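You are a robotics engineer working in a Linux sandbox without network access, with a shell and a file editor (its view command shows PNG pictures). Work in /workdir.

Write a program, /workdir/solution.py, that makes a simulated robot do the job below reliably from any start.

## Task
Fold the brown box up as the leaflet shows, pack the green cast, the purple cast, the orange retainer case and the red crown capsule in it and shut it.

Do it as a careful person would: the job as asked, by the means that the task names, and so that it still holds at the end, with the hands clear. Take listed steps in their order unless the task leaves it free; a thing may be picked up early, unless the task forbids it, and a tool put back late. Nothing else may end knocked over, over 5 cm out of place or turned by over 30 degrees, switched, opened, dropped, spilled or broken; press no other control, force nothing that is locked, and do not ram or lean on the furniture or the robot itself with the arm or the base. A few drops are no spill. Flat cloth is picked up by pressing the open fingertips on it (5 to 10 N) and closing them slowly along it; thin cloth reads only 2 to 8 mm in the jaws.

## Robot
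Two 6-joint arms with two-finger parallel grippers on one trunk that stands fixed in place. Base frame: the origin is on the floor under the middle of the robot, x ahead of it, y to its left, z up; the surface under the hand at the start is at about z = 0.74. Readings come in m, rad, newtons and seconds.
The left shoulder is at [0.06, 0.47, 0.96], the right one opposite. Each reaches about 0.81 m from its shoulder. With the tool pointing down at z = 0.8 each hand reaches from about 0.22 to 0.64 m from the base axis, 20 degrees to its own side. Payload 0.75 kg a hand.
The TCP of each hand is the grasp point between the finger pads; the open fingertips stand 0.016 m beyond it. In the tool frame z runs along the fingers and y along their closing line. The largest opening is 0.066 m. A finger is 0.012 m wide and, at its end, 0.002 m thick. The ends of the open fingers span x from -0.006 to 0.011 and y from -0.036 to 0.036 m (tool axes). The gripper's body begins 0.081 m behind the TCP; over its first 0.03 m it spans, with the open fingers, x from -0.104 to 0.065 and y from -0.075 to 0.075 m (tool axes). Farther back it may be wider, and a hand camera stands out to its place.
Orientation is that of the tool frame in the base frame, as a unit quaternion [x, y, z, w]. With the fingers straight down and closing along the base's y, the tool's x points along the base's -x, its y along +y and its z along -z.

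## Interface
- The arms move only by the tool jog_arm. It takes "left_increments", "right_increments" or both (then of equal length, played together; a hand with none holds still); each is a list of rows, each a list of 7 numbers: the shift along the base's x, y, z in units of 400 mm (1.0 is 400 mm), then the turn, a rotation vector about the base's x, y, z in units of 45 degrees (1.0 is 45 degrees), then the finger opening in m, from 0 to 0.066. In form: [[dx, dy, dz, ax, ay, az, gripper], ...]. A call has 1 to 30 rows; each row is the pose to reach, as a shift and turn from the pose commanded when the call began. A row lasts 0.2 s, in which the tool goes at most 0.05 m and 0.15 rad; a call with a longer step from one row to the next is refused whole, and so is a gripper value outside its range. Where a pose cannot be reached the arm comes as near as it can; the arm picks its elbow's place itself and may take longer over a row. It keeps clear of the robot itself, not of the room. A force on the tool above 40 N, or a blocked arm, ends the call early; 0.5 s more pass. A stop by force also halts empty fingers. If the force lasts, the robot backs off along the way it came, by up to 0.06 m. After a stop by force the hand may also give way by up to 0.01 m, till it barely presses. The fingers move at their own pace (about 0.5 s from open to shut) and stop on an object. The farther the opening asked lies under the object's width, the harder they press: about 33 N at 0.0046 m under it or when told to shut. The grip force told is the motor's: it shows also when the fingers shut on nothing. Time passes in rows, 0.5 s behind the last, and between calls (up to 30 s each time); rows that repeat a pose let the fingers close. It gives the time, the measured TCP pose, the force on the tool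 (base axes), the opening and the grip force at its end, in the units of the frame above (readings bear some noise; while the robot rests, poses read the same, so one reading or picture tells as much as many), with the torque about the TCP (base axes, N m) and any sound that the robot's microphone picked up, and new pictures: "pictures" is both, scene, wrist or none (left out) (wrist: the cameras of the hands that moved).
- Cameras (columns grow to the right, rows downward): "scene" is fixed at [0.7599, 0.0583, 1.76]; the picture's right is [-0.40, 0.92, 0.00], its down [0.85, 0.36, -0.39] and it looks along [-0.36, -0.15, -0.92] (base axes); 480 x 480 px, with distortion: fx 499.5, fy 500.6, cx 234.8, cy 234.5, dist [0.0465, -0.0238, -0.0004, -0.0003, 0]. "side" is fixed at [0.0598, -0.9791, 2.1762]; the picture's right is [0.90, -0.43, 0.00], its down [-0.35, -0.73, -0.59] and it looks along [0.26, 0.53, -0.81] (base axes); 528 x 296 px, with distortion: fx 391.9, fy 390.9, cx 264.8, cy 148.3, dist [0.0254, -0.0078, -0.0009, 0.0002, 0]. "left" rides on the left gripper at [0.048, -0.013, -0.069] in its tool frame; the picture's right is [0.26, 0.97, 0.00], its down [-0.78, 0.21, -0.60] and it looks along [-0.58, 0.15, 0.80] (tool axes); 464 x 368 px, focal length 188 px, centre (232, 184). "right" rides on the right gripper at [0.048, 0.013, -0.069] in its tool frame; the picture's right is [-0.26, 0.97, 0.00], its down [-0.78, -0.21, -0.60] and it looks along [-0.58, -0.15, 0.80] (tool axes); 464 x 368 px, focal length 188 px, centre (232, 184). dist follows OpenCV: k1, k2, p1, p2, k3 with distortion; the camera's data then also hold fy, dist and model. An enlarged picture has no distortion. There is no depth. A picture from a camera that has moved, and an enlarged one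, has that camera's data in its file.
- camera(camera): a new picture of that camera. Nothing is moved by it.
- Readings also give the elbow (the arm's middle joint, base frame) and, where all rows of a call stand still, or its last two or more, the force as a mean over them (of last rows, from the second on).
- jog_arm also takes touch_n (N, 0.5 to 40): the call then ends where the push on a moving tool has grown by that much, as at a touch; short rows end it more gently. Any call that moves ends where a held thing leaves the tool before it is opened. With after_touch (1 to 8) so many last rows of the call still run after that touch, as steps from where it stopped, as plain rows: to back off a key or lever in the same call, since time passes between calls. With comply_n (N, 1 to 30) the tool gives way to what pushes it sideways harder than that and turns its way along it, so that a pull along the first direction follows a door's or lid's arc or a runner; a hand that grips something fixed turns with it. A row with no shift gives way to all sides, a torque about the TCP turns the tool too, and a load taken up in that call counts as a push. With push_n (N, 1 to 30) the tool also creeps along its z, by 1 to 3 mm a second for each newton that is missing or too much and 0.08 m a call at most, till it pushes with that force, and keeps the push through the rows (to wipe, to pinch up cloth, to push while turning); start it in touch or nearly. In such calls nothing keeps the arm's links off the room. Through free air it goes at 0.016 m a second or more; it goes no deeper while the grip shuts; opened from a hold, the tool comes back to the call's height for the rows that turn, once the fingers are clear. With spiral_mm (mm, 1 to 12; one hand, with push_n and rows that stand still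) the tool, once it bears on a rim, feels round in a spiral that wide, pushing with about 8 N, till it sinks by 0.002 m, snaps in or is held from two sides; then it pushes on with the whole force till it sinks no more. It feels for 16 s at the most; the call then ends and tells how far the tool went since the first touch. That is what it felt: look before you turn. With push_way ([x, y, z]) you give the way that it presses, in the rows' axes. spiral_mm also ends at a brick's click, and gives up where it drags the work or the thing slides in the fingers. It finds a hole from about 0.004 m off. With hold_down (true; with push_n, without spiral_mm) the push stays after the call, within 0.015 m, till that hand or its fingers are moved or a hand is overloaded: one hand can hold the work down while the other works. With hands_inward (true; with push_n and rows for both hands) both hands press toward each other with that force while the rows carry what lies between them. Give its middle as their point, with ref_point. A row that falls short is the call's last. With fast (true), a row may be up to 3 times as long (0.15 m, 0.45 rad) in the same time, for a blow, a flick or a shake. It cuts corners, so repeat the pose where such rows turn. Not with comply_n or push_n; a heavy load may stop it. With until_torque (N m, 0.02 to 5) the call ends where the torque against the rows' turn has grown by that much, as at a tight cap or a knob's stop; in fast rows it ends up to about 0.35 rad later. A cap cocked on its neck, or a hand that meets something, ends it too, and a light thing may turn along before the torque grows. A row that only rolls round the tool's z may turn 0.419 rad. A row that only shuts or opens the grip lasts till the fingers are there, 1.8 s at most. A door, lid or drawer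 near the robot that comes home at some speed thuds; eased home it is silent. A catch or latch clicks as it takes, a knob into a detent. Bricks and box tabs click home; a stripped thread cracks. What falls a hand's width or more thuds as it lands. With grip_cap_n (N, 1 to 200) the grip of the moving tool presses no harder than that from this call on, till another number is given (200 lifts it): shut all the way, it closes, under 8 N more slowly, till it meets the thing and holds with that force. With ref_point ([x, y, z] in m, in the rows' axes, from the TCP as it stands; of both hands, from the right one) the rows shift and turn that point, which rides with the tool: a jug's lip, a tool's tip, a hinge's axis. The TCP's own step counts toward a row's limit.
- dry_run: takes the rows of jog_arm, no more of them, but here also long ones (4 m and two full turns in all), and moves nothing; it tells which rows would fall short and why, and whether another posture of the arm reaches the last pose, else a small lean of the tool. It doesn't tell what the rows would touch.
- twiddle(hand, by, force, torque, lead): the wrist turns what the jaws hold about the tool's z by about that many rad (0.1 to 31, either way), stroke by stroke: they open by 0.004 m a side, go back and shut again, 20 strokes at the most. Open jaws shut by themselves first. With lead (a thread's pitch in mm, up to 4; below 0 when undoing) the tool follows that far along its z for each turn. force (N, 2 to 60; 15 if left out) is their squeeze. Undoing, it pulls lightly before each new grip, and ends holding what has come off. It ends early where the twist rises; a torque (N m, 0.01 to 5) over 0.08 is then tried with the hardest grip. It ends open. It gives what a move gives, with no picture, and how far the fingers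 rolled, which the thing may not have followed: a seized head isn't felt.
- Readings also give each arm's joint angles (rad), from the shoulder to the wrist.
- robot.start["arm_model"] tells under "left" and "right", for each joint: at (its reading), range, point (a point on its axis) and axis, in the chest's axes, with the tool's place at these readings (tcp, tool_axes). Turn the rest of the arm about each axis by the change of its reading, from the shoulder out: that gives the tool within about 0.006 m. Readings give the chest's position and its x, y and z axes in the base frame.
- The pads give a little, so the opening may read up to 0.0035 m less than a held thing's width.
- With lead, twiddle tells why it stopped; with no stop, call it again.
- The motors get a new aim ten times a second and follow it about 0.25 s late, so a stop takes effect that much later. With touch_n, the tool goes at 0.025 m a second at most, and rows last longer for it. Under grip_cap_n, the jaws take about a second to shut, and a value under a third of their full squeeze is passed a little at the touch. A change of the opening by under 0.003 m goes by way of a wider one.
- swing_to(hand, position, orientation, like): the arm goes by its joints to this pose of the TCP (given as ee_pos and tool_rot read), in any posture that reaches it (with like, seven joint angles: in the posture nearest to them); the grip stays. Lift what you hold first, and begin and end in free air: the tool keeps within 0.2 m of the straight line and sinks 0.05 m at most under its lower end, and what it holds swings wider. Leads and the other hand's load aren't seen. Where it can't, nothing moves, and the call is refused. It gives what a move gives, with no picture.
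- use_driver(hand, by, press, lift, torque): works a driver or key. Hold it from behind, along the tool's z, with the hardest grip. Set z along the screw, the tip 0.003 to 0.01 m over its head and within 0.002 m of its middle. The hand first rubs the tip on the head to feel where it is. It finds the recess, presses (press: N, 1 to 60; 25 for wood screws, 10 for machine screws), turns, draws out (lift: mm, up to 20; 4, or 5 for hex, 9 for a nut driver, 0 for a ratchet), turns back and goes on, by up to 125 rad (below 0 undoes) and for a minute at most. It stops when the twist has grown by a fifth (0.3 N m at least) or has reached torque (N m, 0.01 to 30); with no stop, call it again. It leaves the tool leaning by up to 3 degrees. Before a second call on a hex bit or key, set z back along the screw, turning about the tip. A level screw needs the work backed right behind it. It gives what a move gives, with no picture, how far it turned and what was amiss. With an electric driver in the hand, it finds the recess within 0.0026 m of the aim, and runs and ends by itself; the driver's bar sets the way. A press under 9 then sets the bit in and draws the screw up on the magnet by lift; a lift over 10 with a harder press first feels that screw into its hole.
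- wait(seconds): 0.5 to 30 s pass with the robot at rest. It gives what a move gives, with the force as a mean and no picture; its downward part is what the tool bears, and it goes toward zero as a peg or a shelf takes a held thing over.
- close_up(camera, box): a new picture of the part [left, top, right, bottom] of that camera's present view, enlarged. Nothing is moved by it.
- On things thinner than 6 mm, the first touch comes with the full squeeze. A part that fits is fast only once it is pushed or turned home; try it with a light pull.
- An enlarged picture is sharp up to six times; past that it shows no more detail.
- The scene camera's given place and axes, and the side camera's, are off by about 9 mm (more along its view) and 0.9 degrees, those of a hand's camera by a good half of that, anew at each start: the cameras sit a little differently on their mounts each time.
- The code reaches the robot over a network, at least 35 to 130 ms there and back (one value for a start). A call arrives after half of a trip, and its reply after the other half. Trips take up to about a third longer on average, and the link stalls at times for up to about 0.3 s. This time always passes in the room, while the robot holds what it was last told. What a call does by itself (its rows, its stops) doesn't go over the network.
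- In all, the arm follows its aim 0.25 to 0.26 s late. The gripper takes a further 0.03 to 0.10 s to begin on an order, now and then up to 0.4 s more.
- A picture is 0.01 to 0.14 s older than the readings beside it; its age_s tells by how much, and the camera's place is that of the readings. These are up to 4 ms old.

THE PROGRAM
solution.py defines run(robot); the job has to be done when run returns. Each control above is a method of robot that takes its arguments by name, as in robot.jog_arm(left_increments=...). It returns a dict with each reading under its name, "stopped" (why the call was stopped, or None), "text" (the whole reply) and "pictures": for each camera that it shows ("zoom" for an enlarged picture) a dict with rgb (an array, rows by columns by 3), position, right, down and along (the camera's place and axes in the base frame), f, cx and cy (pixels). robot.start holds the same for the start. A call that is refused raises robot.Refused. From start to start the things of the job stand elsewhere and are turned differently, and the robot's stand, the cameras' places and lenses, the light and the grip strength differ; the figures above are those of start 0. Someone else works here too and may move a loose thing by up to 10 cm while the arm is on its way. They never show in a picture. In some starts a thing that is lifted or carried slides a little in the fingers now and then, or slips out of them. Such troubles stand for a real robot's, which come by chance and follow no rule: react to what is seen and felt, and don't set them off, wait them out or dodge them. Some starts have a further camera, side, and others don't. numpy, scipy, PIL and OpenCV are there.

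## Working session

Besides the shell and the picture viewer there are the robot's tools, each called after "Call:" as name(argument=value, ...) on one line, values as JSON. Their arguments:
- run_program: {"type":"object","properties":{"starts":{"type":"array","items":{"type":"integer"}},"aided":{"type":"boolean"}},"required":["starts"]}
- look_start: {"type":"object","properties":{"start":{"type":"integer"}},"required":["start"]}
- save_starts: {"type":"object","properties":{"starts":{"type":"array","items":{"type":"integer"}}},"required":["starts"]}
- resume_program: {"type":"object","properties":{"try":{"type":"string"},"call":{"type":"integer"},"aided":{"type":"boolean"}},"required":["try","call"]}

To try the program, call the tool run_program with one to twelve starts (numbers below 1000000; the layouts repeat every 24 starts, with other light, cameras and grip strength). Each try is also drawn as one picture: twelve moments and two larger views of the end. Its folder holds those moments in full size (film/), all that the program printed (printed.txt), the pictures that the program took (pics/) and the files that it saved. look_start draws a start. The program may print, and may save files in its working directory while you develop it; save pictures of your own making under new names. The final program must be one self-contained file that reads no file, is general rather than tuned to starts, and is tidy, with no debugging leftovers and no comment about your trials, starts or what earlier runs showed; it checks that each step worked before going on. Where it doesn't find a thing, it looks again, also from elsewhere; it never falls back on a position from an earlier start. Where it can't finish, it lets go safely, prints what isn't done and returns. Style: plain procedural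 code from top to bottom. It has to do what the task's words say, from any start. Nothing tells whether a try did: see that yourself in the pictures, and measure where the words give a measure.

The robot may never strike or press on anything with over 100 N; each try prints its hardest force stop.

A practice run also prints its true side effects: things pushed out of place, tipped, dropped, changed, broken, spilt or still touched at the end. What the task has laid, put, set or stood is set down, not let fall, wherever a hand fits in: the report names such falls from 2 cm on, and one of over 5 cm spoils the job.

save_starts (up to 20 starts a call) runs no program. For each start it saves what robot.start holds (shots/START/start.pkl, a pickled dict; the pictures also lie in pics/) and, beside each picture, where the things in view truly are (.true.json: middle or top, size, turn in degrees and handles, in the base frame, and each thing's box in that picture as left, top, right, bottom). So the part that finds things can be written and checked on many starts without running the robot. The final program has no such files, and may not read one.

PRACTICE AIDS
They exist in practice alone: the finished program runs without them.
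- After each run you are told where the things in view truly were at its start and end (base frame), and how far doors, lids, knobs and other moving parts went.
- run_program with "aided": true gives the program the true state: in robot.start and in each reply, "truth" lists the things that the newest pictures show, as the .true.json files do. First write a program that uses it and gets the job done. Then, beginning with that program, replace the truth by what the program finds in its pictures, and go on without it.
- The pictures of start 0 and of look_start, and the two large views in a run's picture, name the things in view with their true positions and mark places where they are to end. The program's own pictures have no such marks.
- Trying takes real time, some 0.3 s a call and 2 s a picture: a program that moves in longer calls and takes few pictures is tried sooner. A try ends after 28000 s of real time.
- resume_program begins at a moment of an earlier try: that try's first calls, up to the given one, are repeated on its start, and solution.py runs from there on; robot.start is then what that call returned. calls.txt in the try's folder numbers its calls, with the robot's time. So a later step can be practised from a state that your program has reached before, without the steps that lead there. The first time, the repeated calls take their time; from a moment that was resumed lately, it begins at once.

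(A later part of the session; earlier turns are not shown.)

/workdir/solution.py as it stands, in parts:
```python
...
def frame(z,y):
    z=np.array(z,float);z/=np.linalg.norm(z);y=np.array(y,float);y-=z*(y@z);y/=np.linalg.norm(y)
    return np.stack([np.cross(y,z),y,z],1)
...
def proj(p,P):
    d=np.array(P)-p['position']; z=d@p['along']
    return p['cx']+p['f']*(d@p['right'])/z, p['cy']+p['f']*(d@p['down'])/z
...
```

```bash
cd /workdir
python3 - <<'E'
import pickle,numpy as np,cv2
ims=[]
for i in (0,5,9):
  s=pickle.load(open(f'/workdir/shots/{i}/start.pkl','rb'))
  row=[]
  for h in('left','right'):
    im=s['pictures'][h]['rgb'][110:210,130:340,::-1];row.append(cv2.resize(im,None,fx=3.5,fy=3.5,interpolation=cv2.INTER_CUBIC))
    print(s['pictures'][h]['f'],s['pictures'][h]['cx'],s['pictures'][h]['rgb'].shape,s[h+'_gripper_width'])
  ims.append(np.hstack(row))
cv2.imwrite('/workdir/tmp/a.png',np.vstack(ims[1:]))
E
```

```text
188.1 232.0 (368, 464, 3) 0.0661
188.1 232.0 (368, 464, 3) 0.0661
188.1 232.0 (368, 464, 3) 0.0659
188.1 232.0 (368, 464, 3) 0.0659
188.1 232.0 (368, 464, 3) 0.066
188.1 232.0 (368, 464, 3) 0.066
```

View /workdir/tmp/a.png

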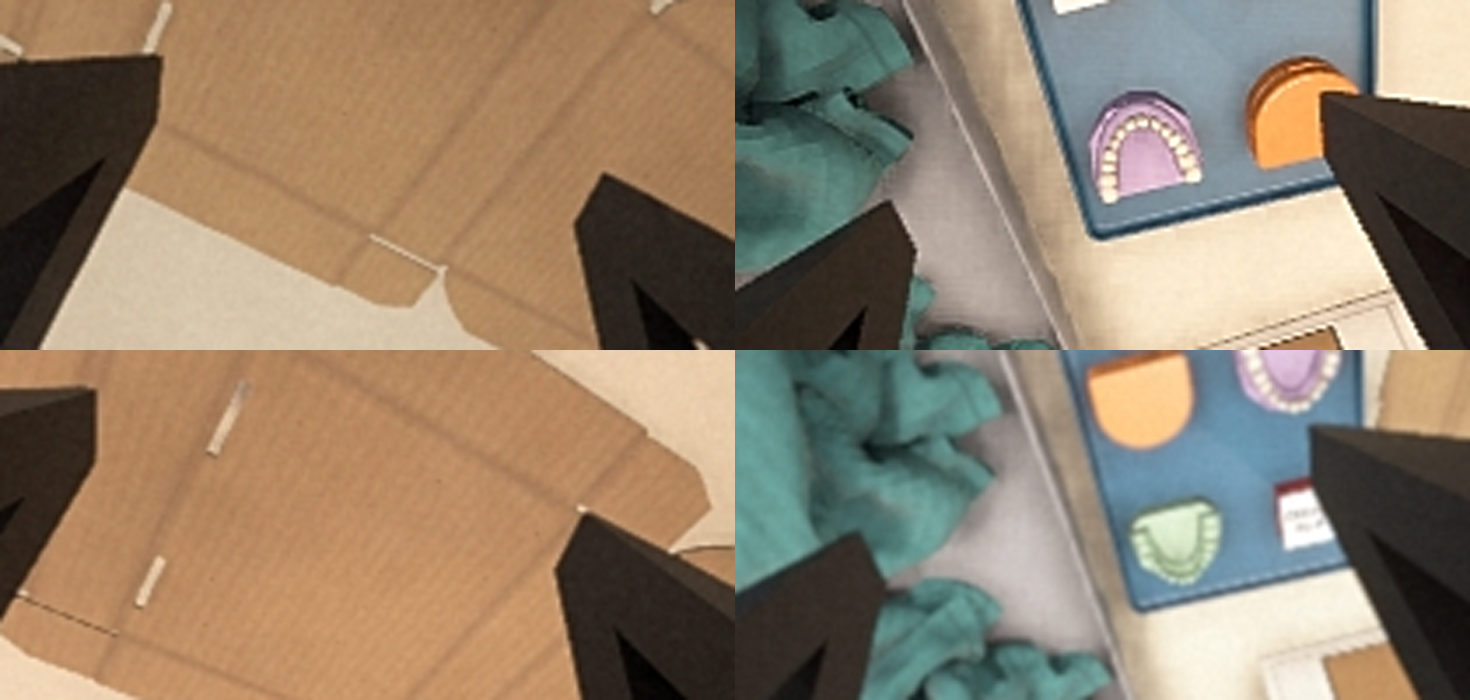

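```bash
cd /workdir; mkdir -p src; cat > src/a_arm.py <<'E'
"""Fold a flat mailer blank into a box, pack four dental items in it and shut it."""
import cv2
import numpy as np
from scipy.optimize import least_squares
from scipy.spatial.transform import Rotation

HANDS = ("left", "right")
OPEN = 0.066
TABLE = 0.74
UP = np.array([0.0, 0.0, 1.0])

# What the program knows at present: the robot, its last reply, both arms and the box.
now = {}


class Trouble(Exception):
    """A step has not worked."""


# ---------------------------------------------------------------- arm geometry
# A pose is (point, axes). The point of a hand is midway between the ends of its fingers.

SHOULDER = {"left": np.array([0.06, 0.47, 0.96]), "right": np.array([0.06, -0.47, 0.96])}
UPPER, CRANK, FORE, WRIST = np.hypot(0.06, 0.3), np.arctan2(0.06, 0.3), 0.3, 0.2
TIP = np.array([0.003, 0.0, 0.016])
REACH = 0.597
STIFFNESS = np.array([170.0, 170.0, 250.0, 80.0, 80.0, 20.0])
FRICTION = np.array([0.003, 0.020, 0.008, 0.003, 0.004, 0.003])


def rx(degrees):
    c, s = np.cos(np.radians(degrees)), np.sin(np.radians(degrees))
    return np.array([[1, 0, 0], [0, c, -s], [0, s, c]])


def ry(degrees):
    c, s = np.cos(np.radians(degrees)), np.sin(np.radians(degrees))
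    return np.array([[c, 0, s], [0, 1, 0], [-s, 0, c]])


def rz(degrees):
    c, s = np.cos(np.radians(degrees)), np.sin(np.radians(degrees))
    return np.array([[c, -s, 0], [s, c, 0], [0, 0, 1]])


def turn(vector):
    return Rotation.from_rotvec(vector).as_matrix()


def turn_between(first, second):
    return Rotation.from_matrix(second @ first.T).as_rotvec()


def aim(heading, tilt, roll):
    """Tool axes: pointing down, leant by tilt towards heading, closing line turned by roll."""
    return rz(heading) @ ry(-tilt) @ rz(roll - heading) @ np.diag([-1.0, 1.0, -1.0])


def forward(hand, q):
    d = np.degrees(q)
    waist = rz(d[0])
    fore = waist @ ry(d[1] + d[2])
    axes = fore @ rz(d[3]) @ ry(d[4]) @ rz(d[5])
    wrist = SHOULDER[hand] + UPPER * (waist @ ry(d[1]))[:, 2] + FORE * fore[:, 2]
    return wrist + axes @ (TIP + WRIST * UP), axes


def wrist_offset(hand, pose):
    return pose[0] - pose[1] @ (TIP + WRIST * UP) - SHOULDER[hand]


def inverse(hand, pose):
    w = wrist_offset(hand, pose)
    bend = np.arccos(np.clip((w @ w - UPPER ** 2 - FORE ** 2) / (2 * UPPER * FORE), -1, 0.9995))
    waist = np.arctan2(w[1], w[0])
    lift = np.arctan2(np.hypot(w[0], w[1]), w[2])
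    lift -= np.arctan2(FORE * np.sin(bend), UPPER + FORE * np.cos(bend))
    m = (rz(np.degrees(waist)) @ ry(np.degrees(lift + bend))).T @ pose[1]
    return np.array([waist, lift, bend, np.arctan2(m[1, 2], m[0, 2]),
                     np.arccos(np.clip(m[2, 2], -1, 1)), np.arctan2(m[2, 1], -m[2, 0])])


def jacobian(hand, q):
    point = forward(hand, q)[0]
    return np.stack([(forward(hand, q + 1e-5 * e)[0] - point) / 1e-5 for e in np.eye(6)], 1)


def sag(hand, q):
    """How far each joint hangs beyond its command."""
    return np.array([0, 0.010 + 0.022 * np.sin(q[1]), 0.007, 0, 0, 0]) + now[hand]["droop"]


# ---------------------------------------------------------------- motion

def read_pose(hand):
    axes = Rotation.from_quat(now["reply"][hand + "_tool_rot"]).as_matrix()
    return np.array(now["reply"][hand + "_ee_pos"]) + axes @ TIP, axes


def read_joints(hand):
    return inverse(hand, read_pose(hand))


def where(hand):
    """The hand's pose with the calibrated joint offsets taken into account."""
    return forward(hand, read_joints(hand) + now[hand]["offset"])


def between(start, end, step=0.035, count=None):
    spin = turn_between(start[1], end[1])
    length = max(np.linalg.norm(end[0] - start[0]) / step, np.linalg.norm(spin) / min(0.11, 8 * step))
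    count = count or max(1, int(np.ceil(length)))
    return [(start[0] + (end[0] - start[0]) * t, turn(spin * t) @ start[1])
            for t in np.arange(1, count + 1) / count]


def through(hand, poses, step=0.035):
    """Rows from where the hand is through the given poses."""
    path, last = [], where(hand)
    for pose in poses:
        path += between(last, pose, step)
        last = pose
    return path


def commands(hand, path, force):
    """Poses to command so that the soft, sticky joints follow the path and exert the force."""
    arm = now[hand]
    wanted = np.array([read_joints(hand)] + [inverse(hand, pose) - arm["offset"] for pose in path])
    way, anchor, result = np.zeros(6), wanted[0].copy(), []
    for i, q in enumerate(wanted[1:]):
        moved = np.abs(q - anchor) > 0.0015
        way[moved], anchor[moved] = np.sign(q - anchor)[moved], q[moved]
        torque = jacobian(hand, q).T @ force[i]
        drag = np.where(np.abs(torque) > 0.5, np.sign(torque), way) if not way.any() else way
        result.append(forward(hand, q - sag(hand, q) + arm["friction"] * drag + torque / STIFFNESS))
    arm["wanted"], arm["way"] = wanted[-1], way
    return result


def send(orders, grips, **options):
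    """Play commanded poses, in as many calls as they need."""
    rows = {hand: [now[hand]["command"]] for hand in orders}
    widths = {hand: [] for hand in orders}
    for i in range(max(map(len, orders.values()))):
        goals = {hand: poses[min(i, len(poses) - 1)] for hand, poses in orders.items()}
        count = 1 + int(max(max(np.linalg.norm(goal[0] - rows[hand][-1][0]) / 0.046,
                                np.linalg.norm(turn_between(rows[hand][-1][1], goal[1])) / 0.14)
                            for hand, goal in goals.items()))
        for hand, goal in goals.items():
            rows[hand] += between(rows[hand][-1], goal, count=count)
            widths[hand] += [grips[hand][min(i, len(grips[hand]) - 1)]] * count
    for first in range(0, max(map(len, widths.values())), 30):
        arguments = {}
        for hand in orders:
            origin, axes = now[hand]["command"]
            part = list(zip(rows[hand][first + 1:first + 31], widths[hand][first:]))
            arguments[hand + "_increments"] = [
                np.r_[(p - r @ TIP - origin + axes @ TIP) / 0.4,
                      turn_between(axes, r) / (np.pi / 4), width].tolist() for (p, r), width in part]
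            now[hand]["command"], now[hand]["grip"] = part[-1]
        now["reply"] = now["robot"].jog_arm(**arguments, **options)
        if now["reply"]["stopped"]:
            for hand in orders:
                now[hand]["command"] = read_pose(hand)
            return False
    return True


def follow(paths, grips=None, forces=None, rest=0, **options):
    """Move one hand or both along paths of poses."""
    orders, widths = {}, {}
    for hand, path in paths.items():
        if max(np.linalg.norm(wrist_offset(hand, pose)) for pose in path) > REACH + 0.008:
            raise Trouble("a pose is out of the %s hand's reach" % hand)
        force = np.broadcast_to((forces or {}).get(hand, np.zeros(3)), (len(path), 3))
        orders[hand] = commands(hand, path, force)
        orders[hand] += orders[hand][-1:] * rest
        widths[hand] = np.atleast_1d((grips or {}).get(hand, now[hand]["grip"])).tolist()
    return send(orders, widths, **options)


def move(hand, poses, step=0.035, grip=None, force=None, **options):
    return follow({hand: through(hand, poses, step)}, None if grip is None else {hand: grip},
                  None if force is None else {hand: force}, **options)


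def swing(hand, pose):
    """Go by the joints to a pose in free air; this also makes the commanded pose known."""
    q = inverse(hand, pose)
    like = np.r_[q[0], q[1] - CRANK, 0, q[2] + CRANK, q[3:]]
    like[[0, 4, 6]] *= 1 if hand == "right" else -1
    now["reply"] = now["robot"].swing_to(
        hand=hand, position=(pose[0] - pose[1] @ TIP).tolist(),
        orientation=Rotation.from_matrix(pose[1]).as_quat().tolist(), like=like.tolist())
    now[hand]["command"] = pose


def park_pose(hand):
    side = 1 if hand == "left" else -1
    return np.array([0.27, 0.42 * side, 0.98]), aim(0, 0, 0)


def begin(robot):
    now.update(robot=robot, reply=robot.start)
    for hand in HANDS:
        now[hand] = {"offset": np.zeros(6), "mount": np.zeros(6), "droop": np.zeros(6),
                     "friction": FRICTION.copy(), "command": read_pose(hand),
                     "grip": float(np.clip(robot.start[hand + "_gripper_width"], 0, OPEN))}

E
cat > src/b_see.py <<'E'

# ---------------------------------------------------------------- the blank
# Box axes: x across the base, y from the front wall to the lid, z up from the table.

CARD = 0.003
HALF_OUTLINE = np.array([
    (0, 318.2), (70.9, 318.2), (82.5, 282), (87.8, 282), (88.2, 274.4), (124.4, 260),
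    (124.4, 173.8), (117, 159.4), (110, 148.3), (102.1, 139.7), (94.8, 135.4), (94.8, 131),
    (124.9, 131), (135, 111.2), (135, 79.4), (136.7, 79.4), (136.7, -79.4), (135, -79.4),
    (135, -117.5), (124.9, -137.4), (94.7, -137.4), (89.2, -134), (86, -177), (67.9, -177),
    (66.3, -180), (34.6, -180), (32.8, -177), (0, -177)]) / 1000
OUTLINE = np.vstack([HALF_OUTLINE, (HALF_OUTLINE * [-1, 1])[-2:0:-1]])


def box_pose(place=None):
    x, y, yaw = now["box"] if place is None else place
    return np.array([x, y, TABLE]), rz(np.degrees(yaw))


def at(x, y, z):
    """A point given in box axes, in the base frame."""
    origin, axes = box_pose()
    return origin + axes @ np.array([x, y, z])


def outline_samples():
    """Points along the flat blank's edge and their outward directions."""
    points, outward = [], []
    for a, b in zip(OUTLINE, np.roll(OUTLINE, -1, 0)):
        length = np.linalg.norm(b - a)
        along = (b - a) / length
        for s in np.arange(0.003, length - 0.002, 0.004) if length > 0.009 else []:
            points.append([*(a + along * s), CARD])
            outward.append([-along[1], along[0], 0])
    return np.array(points), np.array(outward)


# ---------------------------------------------------------------- pictures

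def given_pose(picture):
    axes = np.stack([picture["right"], picture["down"], picture["along"]], 1)
    return np.array(picture["position"], float), Rotation.from_matrix(axes).as_matrix()


def take(camera, box=None):
    """A new picture, with what is needed to tell where it was taken from."""
    robot = now["robot"]
    reply = robot.close_up(camera=camera, box=box) if box else robot.camera(camera=camera)
    picture = dict(reply["pictures"]["zoom" if box else camera], camera=camera)
    picture["smooth"] = cv2.GaussianBlur(picture["rgb"].astype("f4"), (0, 0), 0.7)
    if camera in HANDS:
        point, axes = read_pose(camera)
        lens, lens_axes = given_pose(picture)
        nominal = now[camera]["lens"]
        axes = lens_axes @ nominal[1].T
        picture["joints"] = inverse(camera, (lens - axes @ nominal[0], axes))
    return picture


def camera_pose(picture, offset=None, mount=None):
    """Where the camera truly was, by the calibration."""
    camera = picture["camera"]
    mount = now[camera]["mount"] if mount is None else mount
    if camera not in HANDS:
        point, axes = given_pose(picture)
        return point + mount[:3], turn(mount[3:]) @ axes
    offset = now[camera]["offset"] if offset is None else offset
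    point, axes = forward(camera, picture["joints"] + offset)
    lens, lens_axes = now[camera]["lens"]
    return point + axes @ (lens + mount[:3]), axes @ turn(mount[3:]) @ lens_axes


def project(picture, pose, points):
    """Pixels and depths of points."""
    d = (np.atleast_2d(points) - pose[0]) @ pose[1]
    x, y = (d[:, :2] / np.maximum(d[:, 2:], 1e-3)).T
    if picture.get("dist") is not None:
        k = picture["dist"]
        r = np.minimum(x * x + y * y, 1.0)
        gain = 1 + k[0] * r + k[1] * r * r + k[4] * r ** 3
        x, y = (x * gain + 2 * k[2] * x * y + k[3] * (r + 2 * x * x),
                y * gain + 2 * k[3] * x * y + k[2] * (r + 2 * y * y))
    pixels = np.c_[picture["cx"] + picture["f"] * x, picture["cy"] + picture.get("fy", picture["f"]) * y]
    return pixels, d[:, 2]


def colours_at(picture, pixels):
    pixels = np.clip(pixels, -1e4, 1e4).astype("f4")
    return cv2.remap(picture["smooth"], pixels[..., 0], pixels[..., 1], cv2.INTER_LINEAR)


def from_above(picture, xs, ys, z):
    """The picture as a map of the level z; rows run along x and columns along y."""
    x, y = np.meshgrid(xs, ys, indexing="ij")
    pixels, depth = project(picture, camera_pose(picture), np.c_[x.ravel(), y.ravel(), np.full(x.size, z)])
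    pixels[depth < 0.02] = -10
    return colours_at(picture, pixels.reshape(*x.shape, 2))


def redness(colours):
    return np.log((colours[..., 0] + 4) / (colours[..., 2] + 4))


def find_edges(picture, pose, points, outward, reach):
    """Look across the expected edge, reach pixels either way, for the step from card to table."""
    height, width = picture["rgb"].shape[:2]
    pixels, depth = project(picture, pose, points)
    along = project(picture, pose, points + 1e-3 * np.cross(outward, UP))[0] - pixels
    along /= np.linalg.norm(along, axis=1, keepdims=True) + 1e-12
    across = np.c_[-along[:, 1], along[:, 0]]
    across *= np.sign(((project(picture, pose, points + 1e-3 * outward)[0] - pixels) * across).sum(1))[:, None]
    good = (depth > 0.03) & (pixels > 4).all(1) & (pixels < [width - 5, height - 5]).all(1)
    steps, k = np.arange(-reach - 4, reach + 4.01, 0.5), 8
    line = pixels[:, None] + across[:, None] * steps[:, None]
    profile = sum(colours_at(picture, line + shift * along[:, None]) for shift in (-1, 0, 1)) / 3
    red, blue, bright = redness(profile), profile[..., 2], profile[..., 0] > 70
    valid = bright[:, :-2 * k] & bright[:, 2 * k:] & (red[:, :-2 * k] - red[:, 2 * k:] > 0.12)
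    rise = blue[:, k + 1:1 - k] - blue[:, k - 1:-k - 1]
    best = np.where(valid, rise, 0).argmax(1)
    rows = np.arange(len(best))
    good &= valid[rows, best] & (rise[rows, best] > 4) & (best > 0) & (best < rise.shape[1] - 1)
    best = np.clip(best, 1, rise.shape[1] - 2)
    a, b, c = (rise[rows, best + i] for i in (-1, 0, 1))
    shift = steps[k:-k][best] + 0.5 * np.clip(0.5 * (a - c) / (a - 2 * b + c - 1e-6), -1, 1)
    return good, (pixels + across * shift[:, None])[good], across[good]


def match_blank(picture):
    """Where the flat blank lies as this picture shows it, and how well it matches."""
    cell = 0.004
    xs, ys = np.arange(-0.05, 0.9, cell), np.arange(-0.6, 0.65, cell)
    colours = from_above(picture, xs, ys, TABLE + CARD)
    bright = colours[..., 0] > 0.45 * np.percentile(colours[..., 0], 97)
    table = np.median(redness(colours)[colours[..., 2] > np.percentile(colours[..., 2], 93)])
    brown = (np.clip((redness(colours) - table - 0.15) / 0.15, 0, 1) * bright).astype("f4")
    best, half = (-1, None), 86
    for yaw in np.arange(-180, 180, 3.0):
        shape = np.zeros((2 * half + 1, 2 * half + 1), "f4")
        corners = OUTLINE @ rz(yaw)[:2, :2].T / cell + half
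        cv2.fillPoly(shape, [np.round(corners[:, ::-1] * 16).astype("i4")], 1, shift=4)
        weights = 2 * shape - cv2.dilate(shape, np.ones((11, 11)))
        score = cv2.filter2D(brown, -1, weights / shape.sum(), borderType=cv2.BORDER_CONSTANT)
        i, j = np.unravel_index(score.argmax(), score.shape)
        if score[i, j] > best[0]:
            best = (score[i, j], np.array([xs[i], ys[j], np.radians(yaw)]))
    return best


def fingertip_corners(hand):
    """The two corners of the open fingers that the hand's camera sees best, in the tool's axes."""
    return np.array([[0.006, side * 0.033, 0.0] for side in (-1, 1)])


def find_fingertips(hand):
    """Pixels of the fingertip corners; the background has to be bright."""
    plain, found = take(hand), []
    expected = project(plain, now[hand]["lens"], fingertip_corners(hand))[0]
    for (u, v), inward in zip(expected, (1, -1)):
        picture = take(hand, [int(u - 40), int(v - 32), int(u + 40), int(v + 32)])
        red = picture["smooth"][..., 0]
        dark = red < 0.5 * (np.percentile(red, 8) + np.percentile(red, 70))
        count, labels, stats, _ = cv2.connectedComponentsWithStats(dark.astype("u1"))
        rows, columns = np.nonzero(labels == 1 + stats[1:, cv2.CC_STAT_AREA].argmax())
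        i = np.argmax(inward * (0.8 if (inward > 0) == (hand == "left") else 0.25) * columns - rows)
        ray = np.array([columns[i] - picture["cx"], rows[i] - picture["cy"]]) / picture["f"]
        found.append(ray * plain["f"] + [plain["cx"], plain["cy"]])
    return plain, np.array(found)


def calibrate(pictures, tips, reaches):
    """Fit the blank's place, the joints' offsets and the cameras' mounts to pictures of the flat blank."""
    points, outward = outline_samples()
    cameras = sorted({picture["camera"] for picture in pictures})
    spread = np.concatenate([[0.05, 0.05, 0.1]] + [
        [0.02, 0.012, 0.012, 0.05, 0.03, 0.03] + [0.004] * 3 + [0.007] * 3 if camera in HANDS
        else [1e-4] * 6 + [0.008] * 3 + [0.012] * 3 for camera in cameras])
    x = np.concatenate([now["box"]] + [np.r_[now[c]["offset"], now[c]["mount"]] for c in cameras])
    usual = np.r_[now["box"], np.zeros(len(x) - 3)]

    def pose_of(picture, x):
        part = x[3 + 12 * cameras.index(picture["camera"]):]
        return camera_pose(picture, part[:6], part[6:12])

    def errors(x, edges):
        origin, axes = box_pose(x[:3])
        result = [((project(picture, pose_of(picture, x), points[good] @ axes.T + origin)[0] - pixels)
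                   * across).sum(1) for picture, (good, pixels, across) in zip(pictures, edges)]
        for hand, (picture, pixels) in tips.items():
            mount, (lens, lens_axes) = x[9 + 12 * cameras.index(hand):], now[hand]["lens"]
            seen = project(picture, (lens + mount[:3], turn(mount[3:6]) @ lens_axes), fingertip_corners(hand))[0]
            result += [(seen - pixels).ravel() / 2] * 40
        return np.concatenate(result + [(x - usual) / spread * 0.3] * 20)

    for reach in reaches:
        origin, axes = box_pose(x[:3])
        edges = [find_edges(picture, pose_of(picture, x), points @ axes.T + origin, outward @ axes.T, reach)
                 for picture in pictures]
        fit = least_squares(errors, x, loss="cauchy", f_scale=reach / 4, x_scale=spread, args=(edges,), max_nfev=12)
        x = fit.x
    now["box"] = x[:3].copy()
    for i, camera in enumerate(cameras):
        now[camera]["offset"], now[camera]["mount"] = x[3 + 12 * i:9 + 12 * i], x[9 + 12 * i:15 + 12 * i]
    counts = [good.sum() for good, _, _ in edges]
    return [(np.abs(part) < 1.2).sum() for part in np.split(fit.fun, np.cumsum(counts))[:-1]]


def prepare_cameras():
    now["scene"] = {"offset": np.zeros(6), "mount": np.zeros(6)}
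    for hand in HANDS:
        point, axes = read_pose(hand)
        lens, lens_axes = given_pose(now["robot"].start["pictures"][hand])
        now[hand]["lens"] = axes.T @ (lens - point), axes.T @ lens_axes

E
cat > src/c_job.py <<'E'

# ---------------------------------------------------------------- the job

# Views of the flat blank for the right hand: place over the base, heading, tilt, roll.
VIEWS = [((0.0, -0.03, 0.21), 50, 12, 60), ((0.0, -0.06, 0.13), 90, 30, 90), ((0.03, -0.09, 0.10), 130, 25, 100),
         ((-0.05, -0.05, 0.12), 10, 35, 60), ((-0.03, -0.08, 0.12), 50, 10, -10), ((0.0, -0.05, 0.14), 80, 35, 170)]


def within_reach(hand, pose):
    """The pose, drawn towards the shoulder if it lies too far."""
    w = wrist_offset(hand, pose)
    return pose[0] - w * max(0, 1 - (REACH - 0.02) / np.linalg.norm(w)), pose[1]


def survey():
    """Find the blank and calibrate both arms and all cameras on its outline."""
    for hand in HANDS:
        swing(hand, park_pose(hand))
    pictures, tips = [take("scene")], {}
    score, now["box"] = match_blank(pictures[0])
    print("match", score, now["box"])
    for hand, side in (("right", 1), ("left", -1)):
        for i, ((x, y, z), heading, tilt, roll) in enumerate(VIEWS):
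            point = at(0, 0.0 if side > 0 else 0.06, 0) + [x, y * side, z]
            move(hand, [within_reach(hand, (point, aim(heading * side, tilt, roll * side)))], grip=OPEN, rest=1)
            pictures.append(take(hand))
            if i == 1:
                tips[hand] = find_fingertips(hand)
        move(hand, [park_pose(hand)])
    now["data"] = pictures, tips, now["box"]
    print(calibrate(pictures, tips, (30, 24, 14, 8, 5, 4)))

E
cat > dev/dev.py <<'E'

import pickle, time
np.set_printoptions(suppress=True,precision=4,linewidth=170)
LOG=[]
_send=send
def send(orders,grips,**o):
    ok=_send(orders,grips,**o);r=now['reply']
    for l in r['text'].split('\n'):
        if not l.startswith(('t:','left_','right_','chest','left joints','right joints')): print('   >>',l[:250])
    LOG.append({h:(now[h].get('wanted'),now[h].get('way'),read_joints(h),inverse(h,now[h]['command']),r[h+'_force']) for h in orders})
    return ok
def inbox(p):
    o,a=box_pose();return a.T@(p-o)
def mm(v): return (np.array(v)*1000).round(1)
def finger(h,side=0):
    p,R=where(h);return p+R[:,1]*side*now['reply'][h+'_gripper_width']/2
def truth(P=None,half=75,cam='scene',quiet=False):
    pic=now.get('sc') or take(cam);now['sc']=pic
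    u,v=project(pic,camera_pose(pic),at(0,0,0) if P is None else P)[0][0]
    u,v=np.clip([u,v],half,480-half)
    r=now['robot'].close_up(camera=cam,box=[int(u-half),int(v-half),int(u+half),int(v+half)])
    T={t['name']:t for t in r.get('truth',[])};b=T.get('brown box')
    if not quiet: print('      T',b and (b['centre'],b['yaw'],b['tilt']),{''.join(w[0] for w in n.split()[2:]):t['now'] for n,t in T.items() if 'now' in t and abs(t['now'])>0.7})
    return T
def state():
    return {k:({a:b for a,b in v.items()} if isinstance(v,dict) else v) for k,v in now.items() if k not in('robot','reply','sc','data')}
def mark(name):
    pickle.dump(state(),open(f'state_{name}.pkl','wb'));print('MARK',name,'call',now['robot']._n,'t',now['reply']['t'])
def restore(robot,blob):
    import base64
    now.update(pickle.loads(base64.b64decode(blob)));now.update(robot=robot,reply=robot.start)
E
cat > mk.sh <<'E'
#!/bin/bash
# usage: mk.sh exp.py [state.pkl]
cd /workdir; cat src/*.py dev/dev.py > solution.py
[ -n "$2" ] && echo "BLOB='$(base64 -w0 $2)'" >> solution.py
cat $1 >> solution.py; python3 -m py_compile solution.py
E
chmod +x mk.sh; cat > tmp/e.py <<'E'
def run(robot):
    begin(robot);prepare_cameras();t0=time.time()
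    survey()
    print(now['box'],np.degrees(now['box'][2]),time.time()-t0)
    for h in HANDS: print(h,np.degrees(now[h]['offset']).round(1),mm(now[h]['mount']))
    pickle.dump((now['data'],state()),open('cal.pkl','wb'))
    rng=np.random.default_rng(0)
    for h,s in(('right',1),('left',-1)):
        for i in range(7):
            p=within_reach(h,(at(0,0,0.12)+rng.uniform(-0.07,0.07,3),aim(s*rng.uniform(20,100),rng.uniform(10,45),s*rng.uniform(0,120))))
            move(h,[p]);e=[mm(where(h)[0]-p[0])]
            for d in(0.02,0.006):
                p=(p[0]+rng.normal(0,d/1.7,3),p[1]);move(h,[p],step=0.006);e.append(mm(where(h)[0]-p[0]))
            if i<3: print(*e)
        move(h,[park_pose(h)])
    pickle.dump(LOG,open('log.pkl','wb'))
E
./mk.sh tmp/e.py
```

```text
(no output)
```

Call:
run_program(starts=[15,8,1], aided=true)

```text
start 15: the program ran to its end; ended at 135 s after 79 calls; force stops 0; side effects: none; picture: runs/009_start15/film.png
truly, at the start (base frame, m): brown box middle [0.38, 0.018, 0.741], turned 0.0 degrees; green cast middle [0.328, -0.244, 0.758], turned -88.0 degrees; brown box inside top [0.38, 0.02, 0.743], turned 0.0 degrees; purple cast middle [0.433, -0.324, 0.758], turned -88.0 degrees; orange retainer case middle [0.431, -0.238, 0.757], turned -88.0 degrees; red crown capsule middle [0.333, -0.333, 0.755], turned -88.0 degrees; teal t-shirt middle [0.436, -0.55, 0.785], its own corners (two of the hem, then the upper outer ends) [[0.48, -0.414, 0.746], [0.454, -0.55, 0.745], [0.359, -0.464, 0.747], [0.515, -0.48, 0.745]], the middle of its top edge [0.427, -0.69, 0.753], 13% lying open; brown box left side middle [0.266, 0.019, 0.741], turned to -0.0 degrees (shut 90.0, open 0.0); dispatch tray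 middle [0.381, -0.284, 0.746], turned -88.0 degrees; brown box left front ear middle [0.265, -0.088, 0.741], turned to -0.0 degrees (shut 90.0, open 0.0); brown box left back ear middle [0.267, 0.123, 0.741], turned to 0.0 degrees (shut 90.0, open 0.0); brown box front wall middle [0.379, -0.086, 0.741], turned to -0.0 degrees (shut 90.0, open 0.0); brown box back wall middle [0.381, 0.123, 0.741], turned to -0.0 degrees (shut 90.0, open 0.0); brown box wall top middle [0.379, -0.112, 0.741], turned to -0.0 degrees (shut 90.0, open 0.0); grey laundry basket middle [0.565, -0.55, 0.765], turned -90.0 degrees; brown box inner wall middle [0.379, -0.137, 0.741], turned to 0.0 degrees (shut 90.0, open 0.0)
truly, at the end (base frame, m): brown box middle [0.38, 0.018, 0.741], turned 0.0 degrees; green cast middle [0.328, -0.244, 0.758], turned -88.0 degrees; brown box inside top [0.38, 0.02, 0.743], turned 0.0 degrees; purple cast middle [0.433, -0.324, 0.758], turned -88.0 degrees; orange retainer case middle [0.431, -0.238, 0.757], turned -88.0 degrees; red crown capsule middle [0.333, -0.333, 0.755], turned -88.0 degrees; brown box lid flap middle [0.382, 0.316, 0.741], turned to 0.0 degrees (shut 90.0, open 0.0); teal t-shirt middle [0.436, -0.55, 0.785], its own corners (two of the hem, then the upper outer ends) [[0.48, -0.414, 0.746], [0.454, -0.55, 0.745], [0.359, -0.464, 0.747], [0.515, -0.48, 0.745]], the middle of its top edge [0.427, -0.69, 0.753], 13% lying open; dispatch tray middle [0.381, -0.284, 0.746], turned -88.0 degrees; brown box left lid wing middle [0.277, 0.225, 0.741], turned to 0.0 degrees (shut 90.0, open 0.0); folded teal t-shirt middle [0.502, 0.503, 0.769], turned -89.0 degrees; folded teal t-shirt middle [0.507, 0.507, 0.749], turned -91.0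 degrees; brown box lid middle [0.381, 0.222, 0.741], turned to 0.0 degrees (shut 90.0, open 0.0); brown box right lid wing middle [0.486, 0.224, 0.741], turned to 0.0 degrees (shut 90.0, open 0.0); brown box inner wall middle [0.379, -0.137, 0.741], turned to 0.0 degrees (shut 90.0, open 0.0); brown box left back ear middle [0.267, 0.123, 0.741], turned to 0.0 degrees (shut 90.0, open 0.0)
truly, parts that move: brown box left side turns from 90 (shut) to 0 (open) degrees: -0 at the start, -0 to -0 on the way, -0 at the end; brown box left front ear turns from 90 (shut) to 0 (open) degrees: -0 at the start, -0 to -0 on the way, -0 at the end; brown box left back ear turns from 90 (shut) to 0 (open) degrees: 0 at the start, 0 to 0 on the way, 0 at the end; brown box front wall turns from 90 (shut) to 0 (open) degrees: -0 at the start, -0 to -0 on the way, -0 at the end; brown box back wall turns from 90 (shut) to 0 (open) degrees: -0 at the start, -0 to -0 on the way, -0 at the end; brown box wall top turns from 90 (shut) to 0 (open) degrees: -0 at the start, -0 to -0 on the way, -0 at the end; brown box inner wall turns from 90 (shut) to 0 (open) degrees: 0 at the start, 0 to 0 on the way, 0 at the end; brown box lid flap turns from 90 (shut) to 0 (open) degrees: 0 at the start, 0 to 0 on the way, 0 at the end
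match 0.91702664 [0.386 0.008 0.   ]
[np.int64(247), np.int64(145), np.int64(160), np.int64(161), np.int64(144), np.int64(106), np.int64(109), np.int64(145), np.int64(127), np.int64(130), np.int64(127), np.int64(112), np.int64(85)]
[ 0.3752  0.0153 -0.0101] -0.5759110655212349 70.81587100028992
left [ 0.3 -0.4  0.2 -2.3  0.7  1.6] [ -4.3   0.1   7.8  -5.5 -10.   -0.5]
right [-0.  -0.5  0.7 -0.7  1.1  1.5] [ -7.8   4.2   0.5   2.4 -12.1   3.5]
[-1.2 -0.5  1.8] [ 0.6 -0.9  1.2] [-0.9  0.4 -2.3]
[ 0.4 -0.5 -0.8] [ 0.5 -1.1 -1. ] [0.9 0.3 2.1]
[-0.2 -0.6 -0.4] [-0.7 -1.  -2.4] [-0.4 -2.3 -1.9]
[-1.3  0.  -0.5] [ 0.7 -1.2  0.8] [ 0.2  0.2 -0.4]
[-0.9 -1.3  1.5] [-1.1 -0.2  1.5] [0.2 1.1 1. ]
[-1.1 -0.8 -1. ] [-0.5 -1.6  1.3] [ 0.2 -1.8  2.1]

start 8: the program ran to its end; ended at 140 s after 79 calls; force stops 0; side effects: none; picture: runs/009_start8/film.png
truly, at the start (base frame, m): brown box middle [0.351, 0.011, 0.741], turned -2.0 degrees; green cast middle [0.339, -0.219, 0.758], turned -92.0 degrees; brown box inside top [0.351, 0.013, 0.743], turned -2.0 degrees; purple cast middle [0.438, -0.306, 0.758], turned -92.0 degrees; orange retainer case middle [0.442, -0.22, 0.757], turned -92.0 degrees; red crown capsule middle [0.338, -0.308, 0.755], turned -92.0 degrees; brown box back wall middle [0.354, 0.116, 0.741], turned to -0.0 degrees (shut 90.0, open 0.0); brown box right side middle [0.465, 0.007, 0.741], turned to 0.0 degrees (shut 90.0, open 0.0); brown box left side middle [0.237, 0.015, 0.741], turned to 0.0 degrees (shut 90.0, open 0.0); brown box right back ear middle [0.468, 0.111, 0.741], turned to 0.0 degrees (shut 90.0, open 0.0); brown box left back ear middle [0.24, 0.119, 0.741], turned to 0.0 degrees (shut 90.0, open 0.0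); brown box front wall middle [0.347, -0.093, 0.741], turned to -0.0 degrees (shut 90.0, open 0.0); dispatch tray middle [0.389, -0.262, 0.746], turned -92.0 degrees; brown box lid middle [0.358, 0.215, 0.741], turned to 0.0 degrees (shut 90.0, open 0.0); brown box wall top middle [0.346, -0.119, 0.741], turned to -0.0 degrees (shut 90.0, open 0.0); brown box right front ear middle [0.461, -0.099, 0.741], turned to -0.0 degrees (shut 90.0, open 0.0)
truly, at the end (base frame, m): brown box middle [0.351, 0.011, 0.741], turned -2.0 degrees; green cast middle [0.339, -0.219, 0.758], turned -92.0 degrees; brown box inside top [0.351, 0.013, 0.743], turned -2.0 degrees; purple cast middle [0.438, -0.306, 0.758], turned -92.0 degrees; orange retainer case middle [0.442, -0.22, 0.757], turned -92.0 degrees; red crown capsule middle [0.338, -0.308, 0.755], turned -92.0 degrees; teal t-shirt middle [0.386, -0.55, 0.785], its own corners (two of the hem, then the upper outer ends) [[0.43, -0.414, 0.746], [0.405, -0.55, 0.745], [0.309, -0.464, 0.747], [0.465, -0.48, 0.745]], the middle of its top edge [0.377, -0.689, 0.753], 13% lying open; brown box lid flap middle [0.361, 0.309, 0.741], turned to 0.0 degrees (shut 90.0, open 0.0); folded teal t-shirt middle [0.451, 0.503, 0.769], turned -89.0 degrees; folded teal t-shirt middle [0.457, 0.507, 0.749], turned -91.0 degrees; brown box left lid wing middle [0.254, 0.221, 0.741], turned to 0.0 degrees (shut 90.0, open 0.0); dispatch tray middle [0.389, -0.262, 0.746], turned -92.0 degrees; brown box lid middle [0.358, 0.215, 0.741], turned to 0.0 degrees (shut 90.0, open 0.0); grey laundry basket middle [0.515, -0.55, 0.765], turned -90.0 degrees; brown box right lid wing middle [0.462, 0.214, 0.741], turned to 0.0 degrees (shut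 90.0, open 0.0); brown box inner wall middle [0.345, -0.144, 0.741], turned to 0.0 degrees (shut 90.0, open 0.0)
truly, parts that move: brown box back wall turns from 90 (shut) to 0 (open) degrees: -0 at the start, -0 to -0 on the way, -0 at the end; brown box right side turns from 90 (shut) to 0 (open) degrees: 0 at the start, 0 to 0 on the way, 0 at the end; brown box left side turns from 90 (shut) to 0 (open) degrees: 0 at the start, 0 to 0 on the way, 0 at the end; brown box right back ear turns from 90 (shut) to 0 (open) degrees: 0 at the start, 0 to 0 on the way, 0 at the end; brown box left back ear turns from 90 (shut) to 0 (open) degrees: 0 at the start, 0 to 0 on the way, 0 at the end; brown box front wall turns from 90 (shut) to 0 (open) degrees: -0 at the start, -0 to -0 on the way, -0 at the end; brown box lid turns from 90 (shut) to 0 (open) degrees: 0 at the start, 0 to 0 on the way, 0 at the end; brown box wall top turns from 90 (shut) to 0 (open) degrees: -0 at the start, -0 to -0 on the way, -0 at the end
match 0.95059687 [ 0.354   0.02   -0.0524]
[np.int64(340), np.int64(202), np.int64(201), np.int64(183), np.int64(155), np.int64(106), np.int64(165), np.int64(183), np.int64(122), np.int64(134), np.int64(123), np.int64(153), np.int64(79)]
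[ 0.3495  0.014  -0.0247] -1.4132262390437882 73.65158247947693
left [ 2.2 -0.9  0.5 -4.6  1.7  0.9] [ 2.2 -4.4 -1.7 -0.7  2.4 -5.9]
right [-1.1 -0.6  0.3  4.4 -0.1 -0.5] [-0.8 -1.8 -2.3 -8.3 -5.3  6. ]
[-0.2  0.9 -0. ] [0.5 0.1 0.8] [-0.2  1.5 -0.2]
[0.8 2.3 0.2] [-0.4 -0.1 -0.8] [-0.2 -0.3 -0.9]
[ 0.7 -0.5 -1.1] [ 1.  -1.  -1.5] [-0.1 -1.2 -1. ]
[ 0.9  0.1 -0.9] [ 1.3 -0.   0. ] [ 0.4  2.1 -0.9]
[0.2 0.6 0.2] [-0.1  0.6  0.5] [0.3 0.8 1.2]
[-2.1 -0.2 -1.3] [-2.2 -0.4  1. ] [-0.4 -0.5  1.8]

start 1: the program ran to its end; ended at 140 s after 79 calls; force stops 0; side effects: none; picture: runs/009_start1/film.png
truly, at the start (base frame, m): brown box middle [0.355, 0.014, 0.741], turned -31.0 degrees; green cast middle [0.367, -0.23, 0.758], turned -87.0 degrees; brown box inside top [0.356, 0.015, 0.743], turned -31.0 degrees; purple cast middle [0.473, -0.309, 0.758], turned -87.0 degrees; orange retainer case middle [0.47, -0.223, 0.757], turned -87.0 degrees; red crown capsule middle [0.373, -0.319, 0.755], turned -87.0 degrees; teal t-shirt middle [0.386, -0.55, 0.785], its own corners (two of the hem, then the upper outer ends) [[0.43, -0.414, 0.746], [0.404, -0.55, 0.745], [0.309, -0.464, 0.747], [0.465, -0.48, 0.745]], the middle of its top edge [0.377, -0.69, 0.753], 13% lying open; dispatch tray middle [0.42, -0.269, 0.746], turned -87.0 degrees; brown box left side middle [0.257, 0.073, 0.741], turned to 0.0 degrees (shut 90.0, open 0.0); grey laundry basket middle [0.515, -0.55, 0.765], turned -90.0 degrees; brown box left front ear middle [0.202, -0.019, 0.741], turned to -0.0 degrees (shut 90.0, open 0.0); brown box front wall middle [0.301, -0.076, 0.741], turned to -0.0 degrees (shut 90.0, open 0.0); brown box left back ear middle [0.311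, 0.161, 0.741], turned to 0.0 degrees (shut 90.0, open 0.0); brown box wall top middle [0.288, -0.098, 0.741], turned to -0.0 degrees (shut 90.0, open 0.0); brown box back wall middle [0.409, 0.103, 0.741], turned to -0.0 degrees (shut 90.0, open 0.0); brown box right front ear middle [0.397, -0.137, 0.741], turned to -0.0 degrees (shut 90.0, open 0.0)
truly, at the end (base frame, m): brown box middle [0.355, 0.014, 0.741], turned -31.0 degrees; green cast middle [0.367, -0.23, 0.758], turned -87.0 degrees; brown box inside top [0.356, 0.015, 0.743], turned -31.0 degrees; purple cast middle [0.473, -0.309, 0.758], turned -87.0 degrees; orange retainer case middle [0.47, -0.223, 0.757], turned -87.0 degrees; red crown capsule middle [0.373, -0.319, 0.755], turned -87.0 degrees; teal t-shirt middle [0.386, -0.55, 0.785], its own corners (two of the hem, then the upper outer ends) [[0.43, -0.414, 0.746], [0.404, -0.55, 0.745], [0.309, -0.464, 0.747], [0.465, -0.48, 0.745]], the middle of its top edge [0.377, -0.69, 0.753], 13% lying open; folded teal t-shirt middle [0.452, 0.503, 0.769], turned -89.0 degrees; folded teal t-shirt middle [0.457, 0.507, 0.749], turned -91.0 degrees; brown box left lid wing middle [0.372, 0.244, 0.741], turned to 0.0 degrees (shut 90.0, open 0.0); dispatch tray middle [0.42, -0.269, 0.746], turned -87.0 degrees; brown box left back ear middle [0.311, 0.161, 0.741], turned to 0.0 degrees (shut 90.0, open 0.0); grey laundry basket middle [0.515, -0.55, 0.765], turned -90.0 degrees; brown box lid flap middle [0.509, 0.269, 0.741], turned to 0.0 degrees (shut 90.0, open 0.0); brown box lid middle [0.46, 0.188, 0.741], turned to 0.0 degrees (shut 90.0, open 0.0); brown box inner wall middle [0.275, -0.12, 0.741], turned to 0.0 degrees (shut 90.0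, open 0.0)
truly, parts that move: brown box left side turns from 90 (shut) to 0 (open) degrees: 0 at the start, 0 to 0 on the way, 0 at the end; brown box left front ear turns from 90 (shut) to 0 (open) degrees: -0 at the start, -0 to -0 on the way, -0 at the end; brown box front wall turns from 90 (shut) to 0 (open) degrees: -0 at the start, -0 to -0 on the way, -0 at the end; brown box left back ear turns from 90 (shut) to 0 (open) degrees: 0 at the start, 0 to 0 on the way, 0 at the end; brown box wall top turns from 90 (shut) to 0 (open) degrees: -0 at the start, -0 to -0 on the way, -0 at the end; brown box back wall turns from 90 (shut) to 0 (open) degrees: -0 at the start, -0 to -0 on the way, -0 at the end; brown box right front ear turns from 90 (shut) to 0 (open) degrees: -0 at the start, -0 to -0 on the way, -0 at the end; brown box left lid wing turns from 90 (shut) to 0 (open) degrees: 0 at the start, 0 to 0 on the way, 0 at the end
match 0.941599 [ 0.358   0.004  -0.5236]
[np.int64(297), np.int64(204), np.int64(199), np.int64(162), np.int64(173), np.int64(94), np.int64(134), np.int64(141), np.int64(131), np.int64(147), np.int64(123), np.int64(151), np.int64(111)]
[ 0.3547  0.0163 -0.5376] -30.803704012331615 70.42541813850403
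left [ 0.1 -0.5  0.6  0.6  0.   2.1] [-6.3 -2.1  2.9 -3.1 -9.   2.9]
right [-1.7 -0.5  0.4  4.6 -0.1 -2.2] [  4.5   2.7  -6.2   0.5 -10.   -1. ]
[-0.4 -1.4  2.8] [ 0.5 -1.8  1.8] [-0.5  1.3  1.5]
[ 0.2 -0.  -0.8] [-0.5 -0.7 -1.4] [0.3 0.7 1. ]
[-0.3 -2.2 -1.6] [ 0.8 -0.6 -0.7] [-1.1 -1.2 -1.6]
[-1.1  1.6  0.5] [ 1.4 -0.   2.1] [ 1.3 -0.  -1.2]
[0.2 0.  0.7] [0.6 0.7 1.4] [0.8 0.5 2.2]
[-1.   0.7 -2.2] [ 0.2 -1.8  2.6] [0.7 0.7 1.2]
```

```bash
cd /workdir; sed -i "s/'call',now\['robot'\]._n,//" dev/dev.py; sed -n 18,26p runs/009_start1/calls.txt; python3 - <<'E'
import pickle
for s in (1,8,15):
    d,st=pickle.load(open(f'/workdir/runs/009_start{s}/cal.pkl','rb'));pickle.dump(st,open(f'/workdir/tmp/st{s}.pkl','wb'))
E
grep -n "" runs/009_start1/calls.txt | sed -n 33,38p
cat >> dev/dev.py <<'E'
def bx(R): return box_pose()[1]@R
def fp(P,R,side,w=OPEN): return (P-side*R[:,1]*w/2,R)
def hold(h,P,R,F=10):
    move(h,[(P+[0,0,0.06],R)],grip=0);move(h,[(P+[0,0,0.008],R)],step=0.02);move(h,[(P+[0,0,0.0],R)],step=0.004)
    follow({h:[where(h)]},forces={h:[0,0,-F]},rest=1);print('hold',mm(inbox(where(h)[0])),now['reply'][h+'_force'])
E
cat > tmp/e.py <<'E'
def run(robot):
    restore(robot,BLOB);h='right'
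    hold('left',at(-0.01,0.04,CARD),aim(-70,35,-70))
    R=bx(ry(15)@aim(90,5,90))
    def arc(a,r,y=-0.04): return fp(at(0.0915+r*np.cos(np.radians(a)),y,0.0015+r*np.sin(np.radians(a))),R,-1)
    def rep(): 
        p=inbox(finger(h,-1));d=p-[0.0915,0,0.0015];print('  f',mm(p),'a %.0f r %.1f'%(np.degrees(np.arctan2(d[2],d[0])),1000*np.hypot(d[0],d[2])),now['reply'][h+'_force'])
    move(h,[fp(at(0.147,-0.04,0.1),R,-1),fp(at(0.147,-0.04,0.015),R,-1)],grip=OPEN)
    move(h,[fp(at(0.146,-0.04,-0.002),R,-1)],step=0.004);rep()
    move(h,[fp(at(0.131,-0.04,-0.001),R,-1)],step=0.003,pictures='wrist');rep();truth()
    for top in (20,40):
        move(h,[arc(a,0.039) for a in range(top-15,top+1,5)],step=0.004,pictures='wrist');rep();truth()
    move(h,[arc(40,0.06)],step=0.01);truth()
    robot.wait(seconds=5);truth()
    for top in (60,90,120):
        move(h,[arc(0,0.06),arc(0,0.034)]+[arc(a,0.034) for a in range(10,top+1,10)],step=0.008,pictures='wrist');rep();truth()
        move(h,[arc(a,0.034) for a in range(top,-1,-10)],step=0.01);truth()
    robot.wait(seconds=20);truth()
E
./mk.sh tmp/e.py tmp/st1.pkl
```

```text
18 25.6 s camera
19 31.9 s jog_arm
20 35.1 s jog_arm
21 35.3 s camera
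22 37.3 s jog_arm
23 37.4 s camera
24 37.6 s camera
25 37.7 s close_up
26 37.8 s close_up
33:33 52.8 s jog_arm
34:34 52.9 s camera
35:35 59.3 s jog_arm
36:36 67.2 s jog_arm
37:37 68.6 s jog_arm
38:38 69.5 s jog_arm
```

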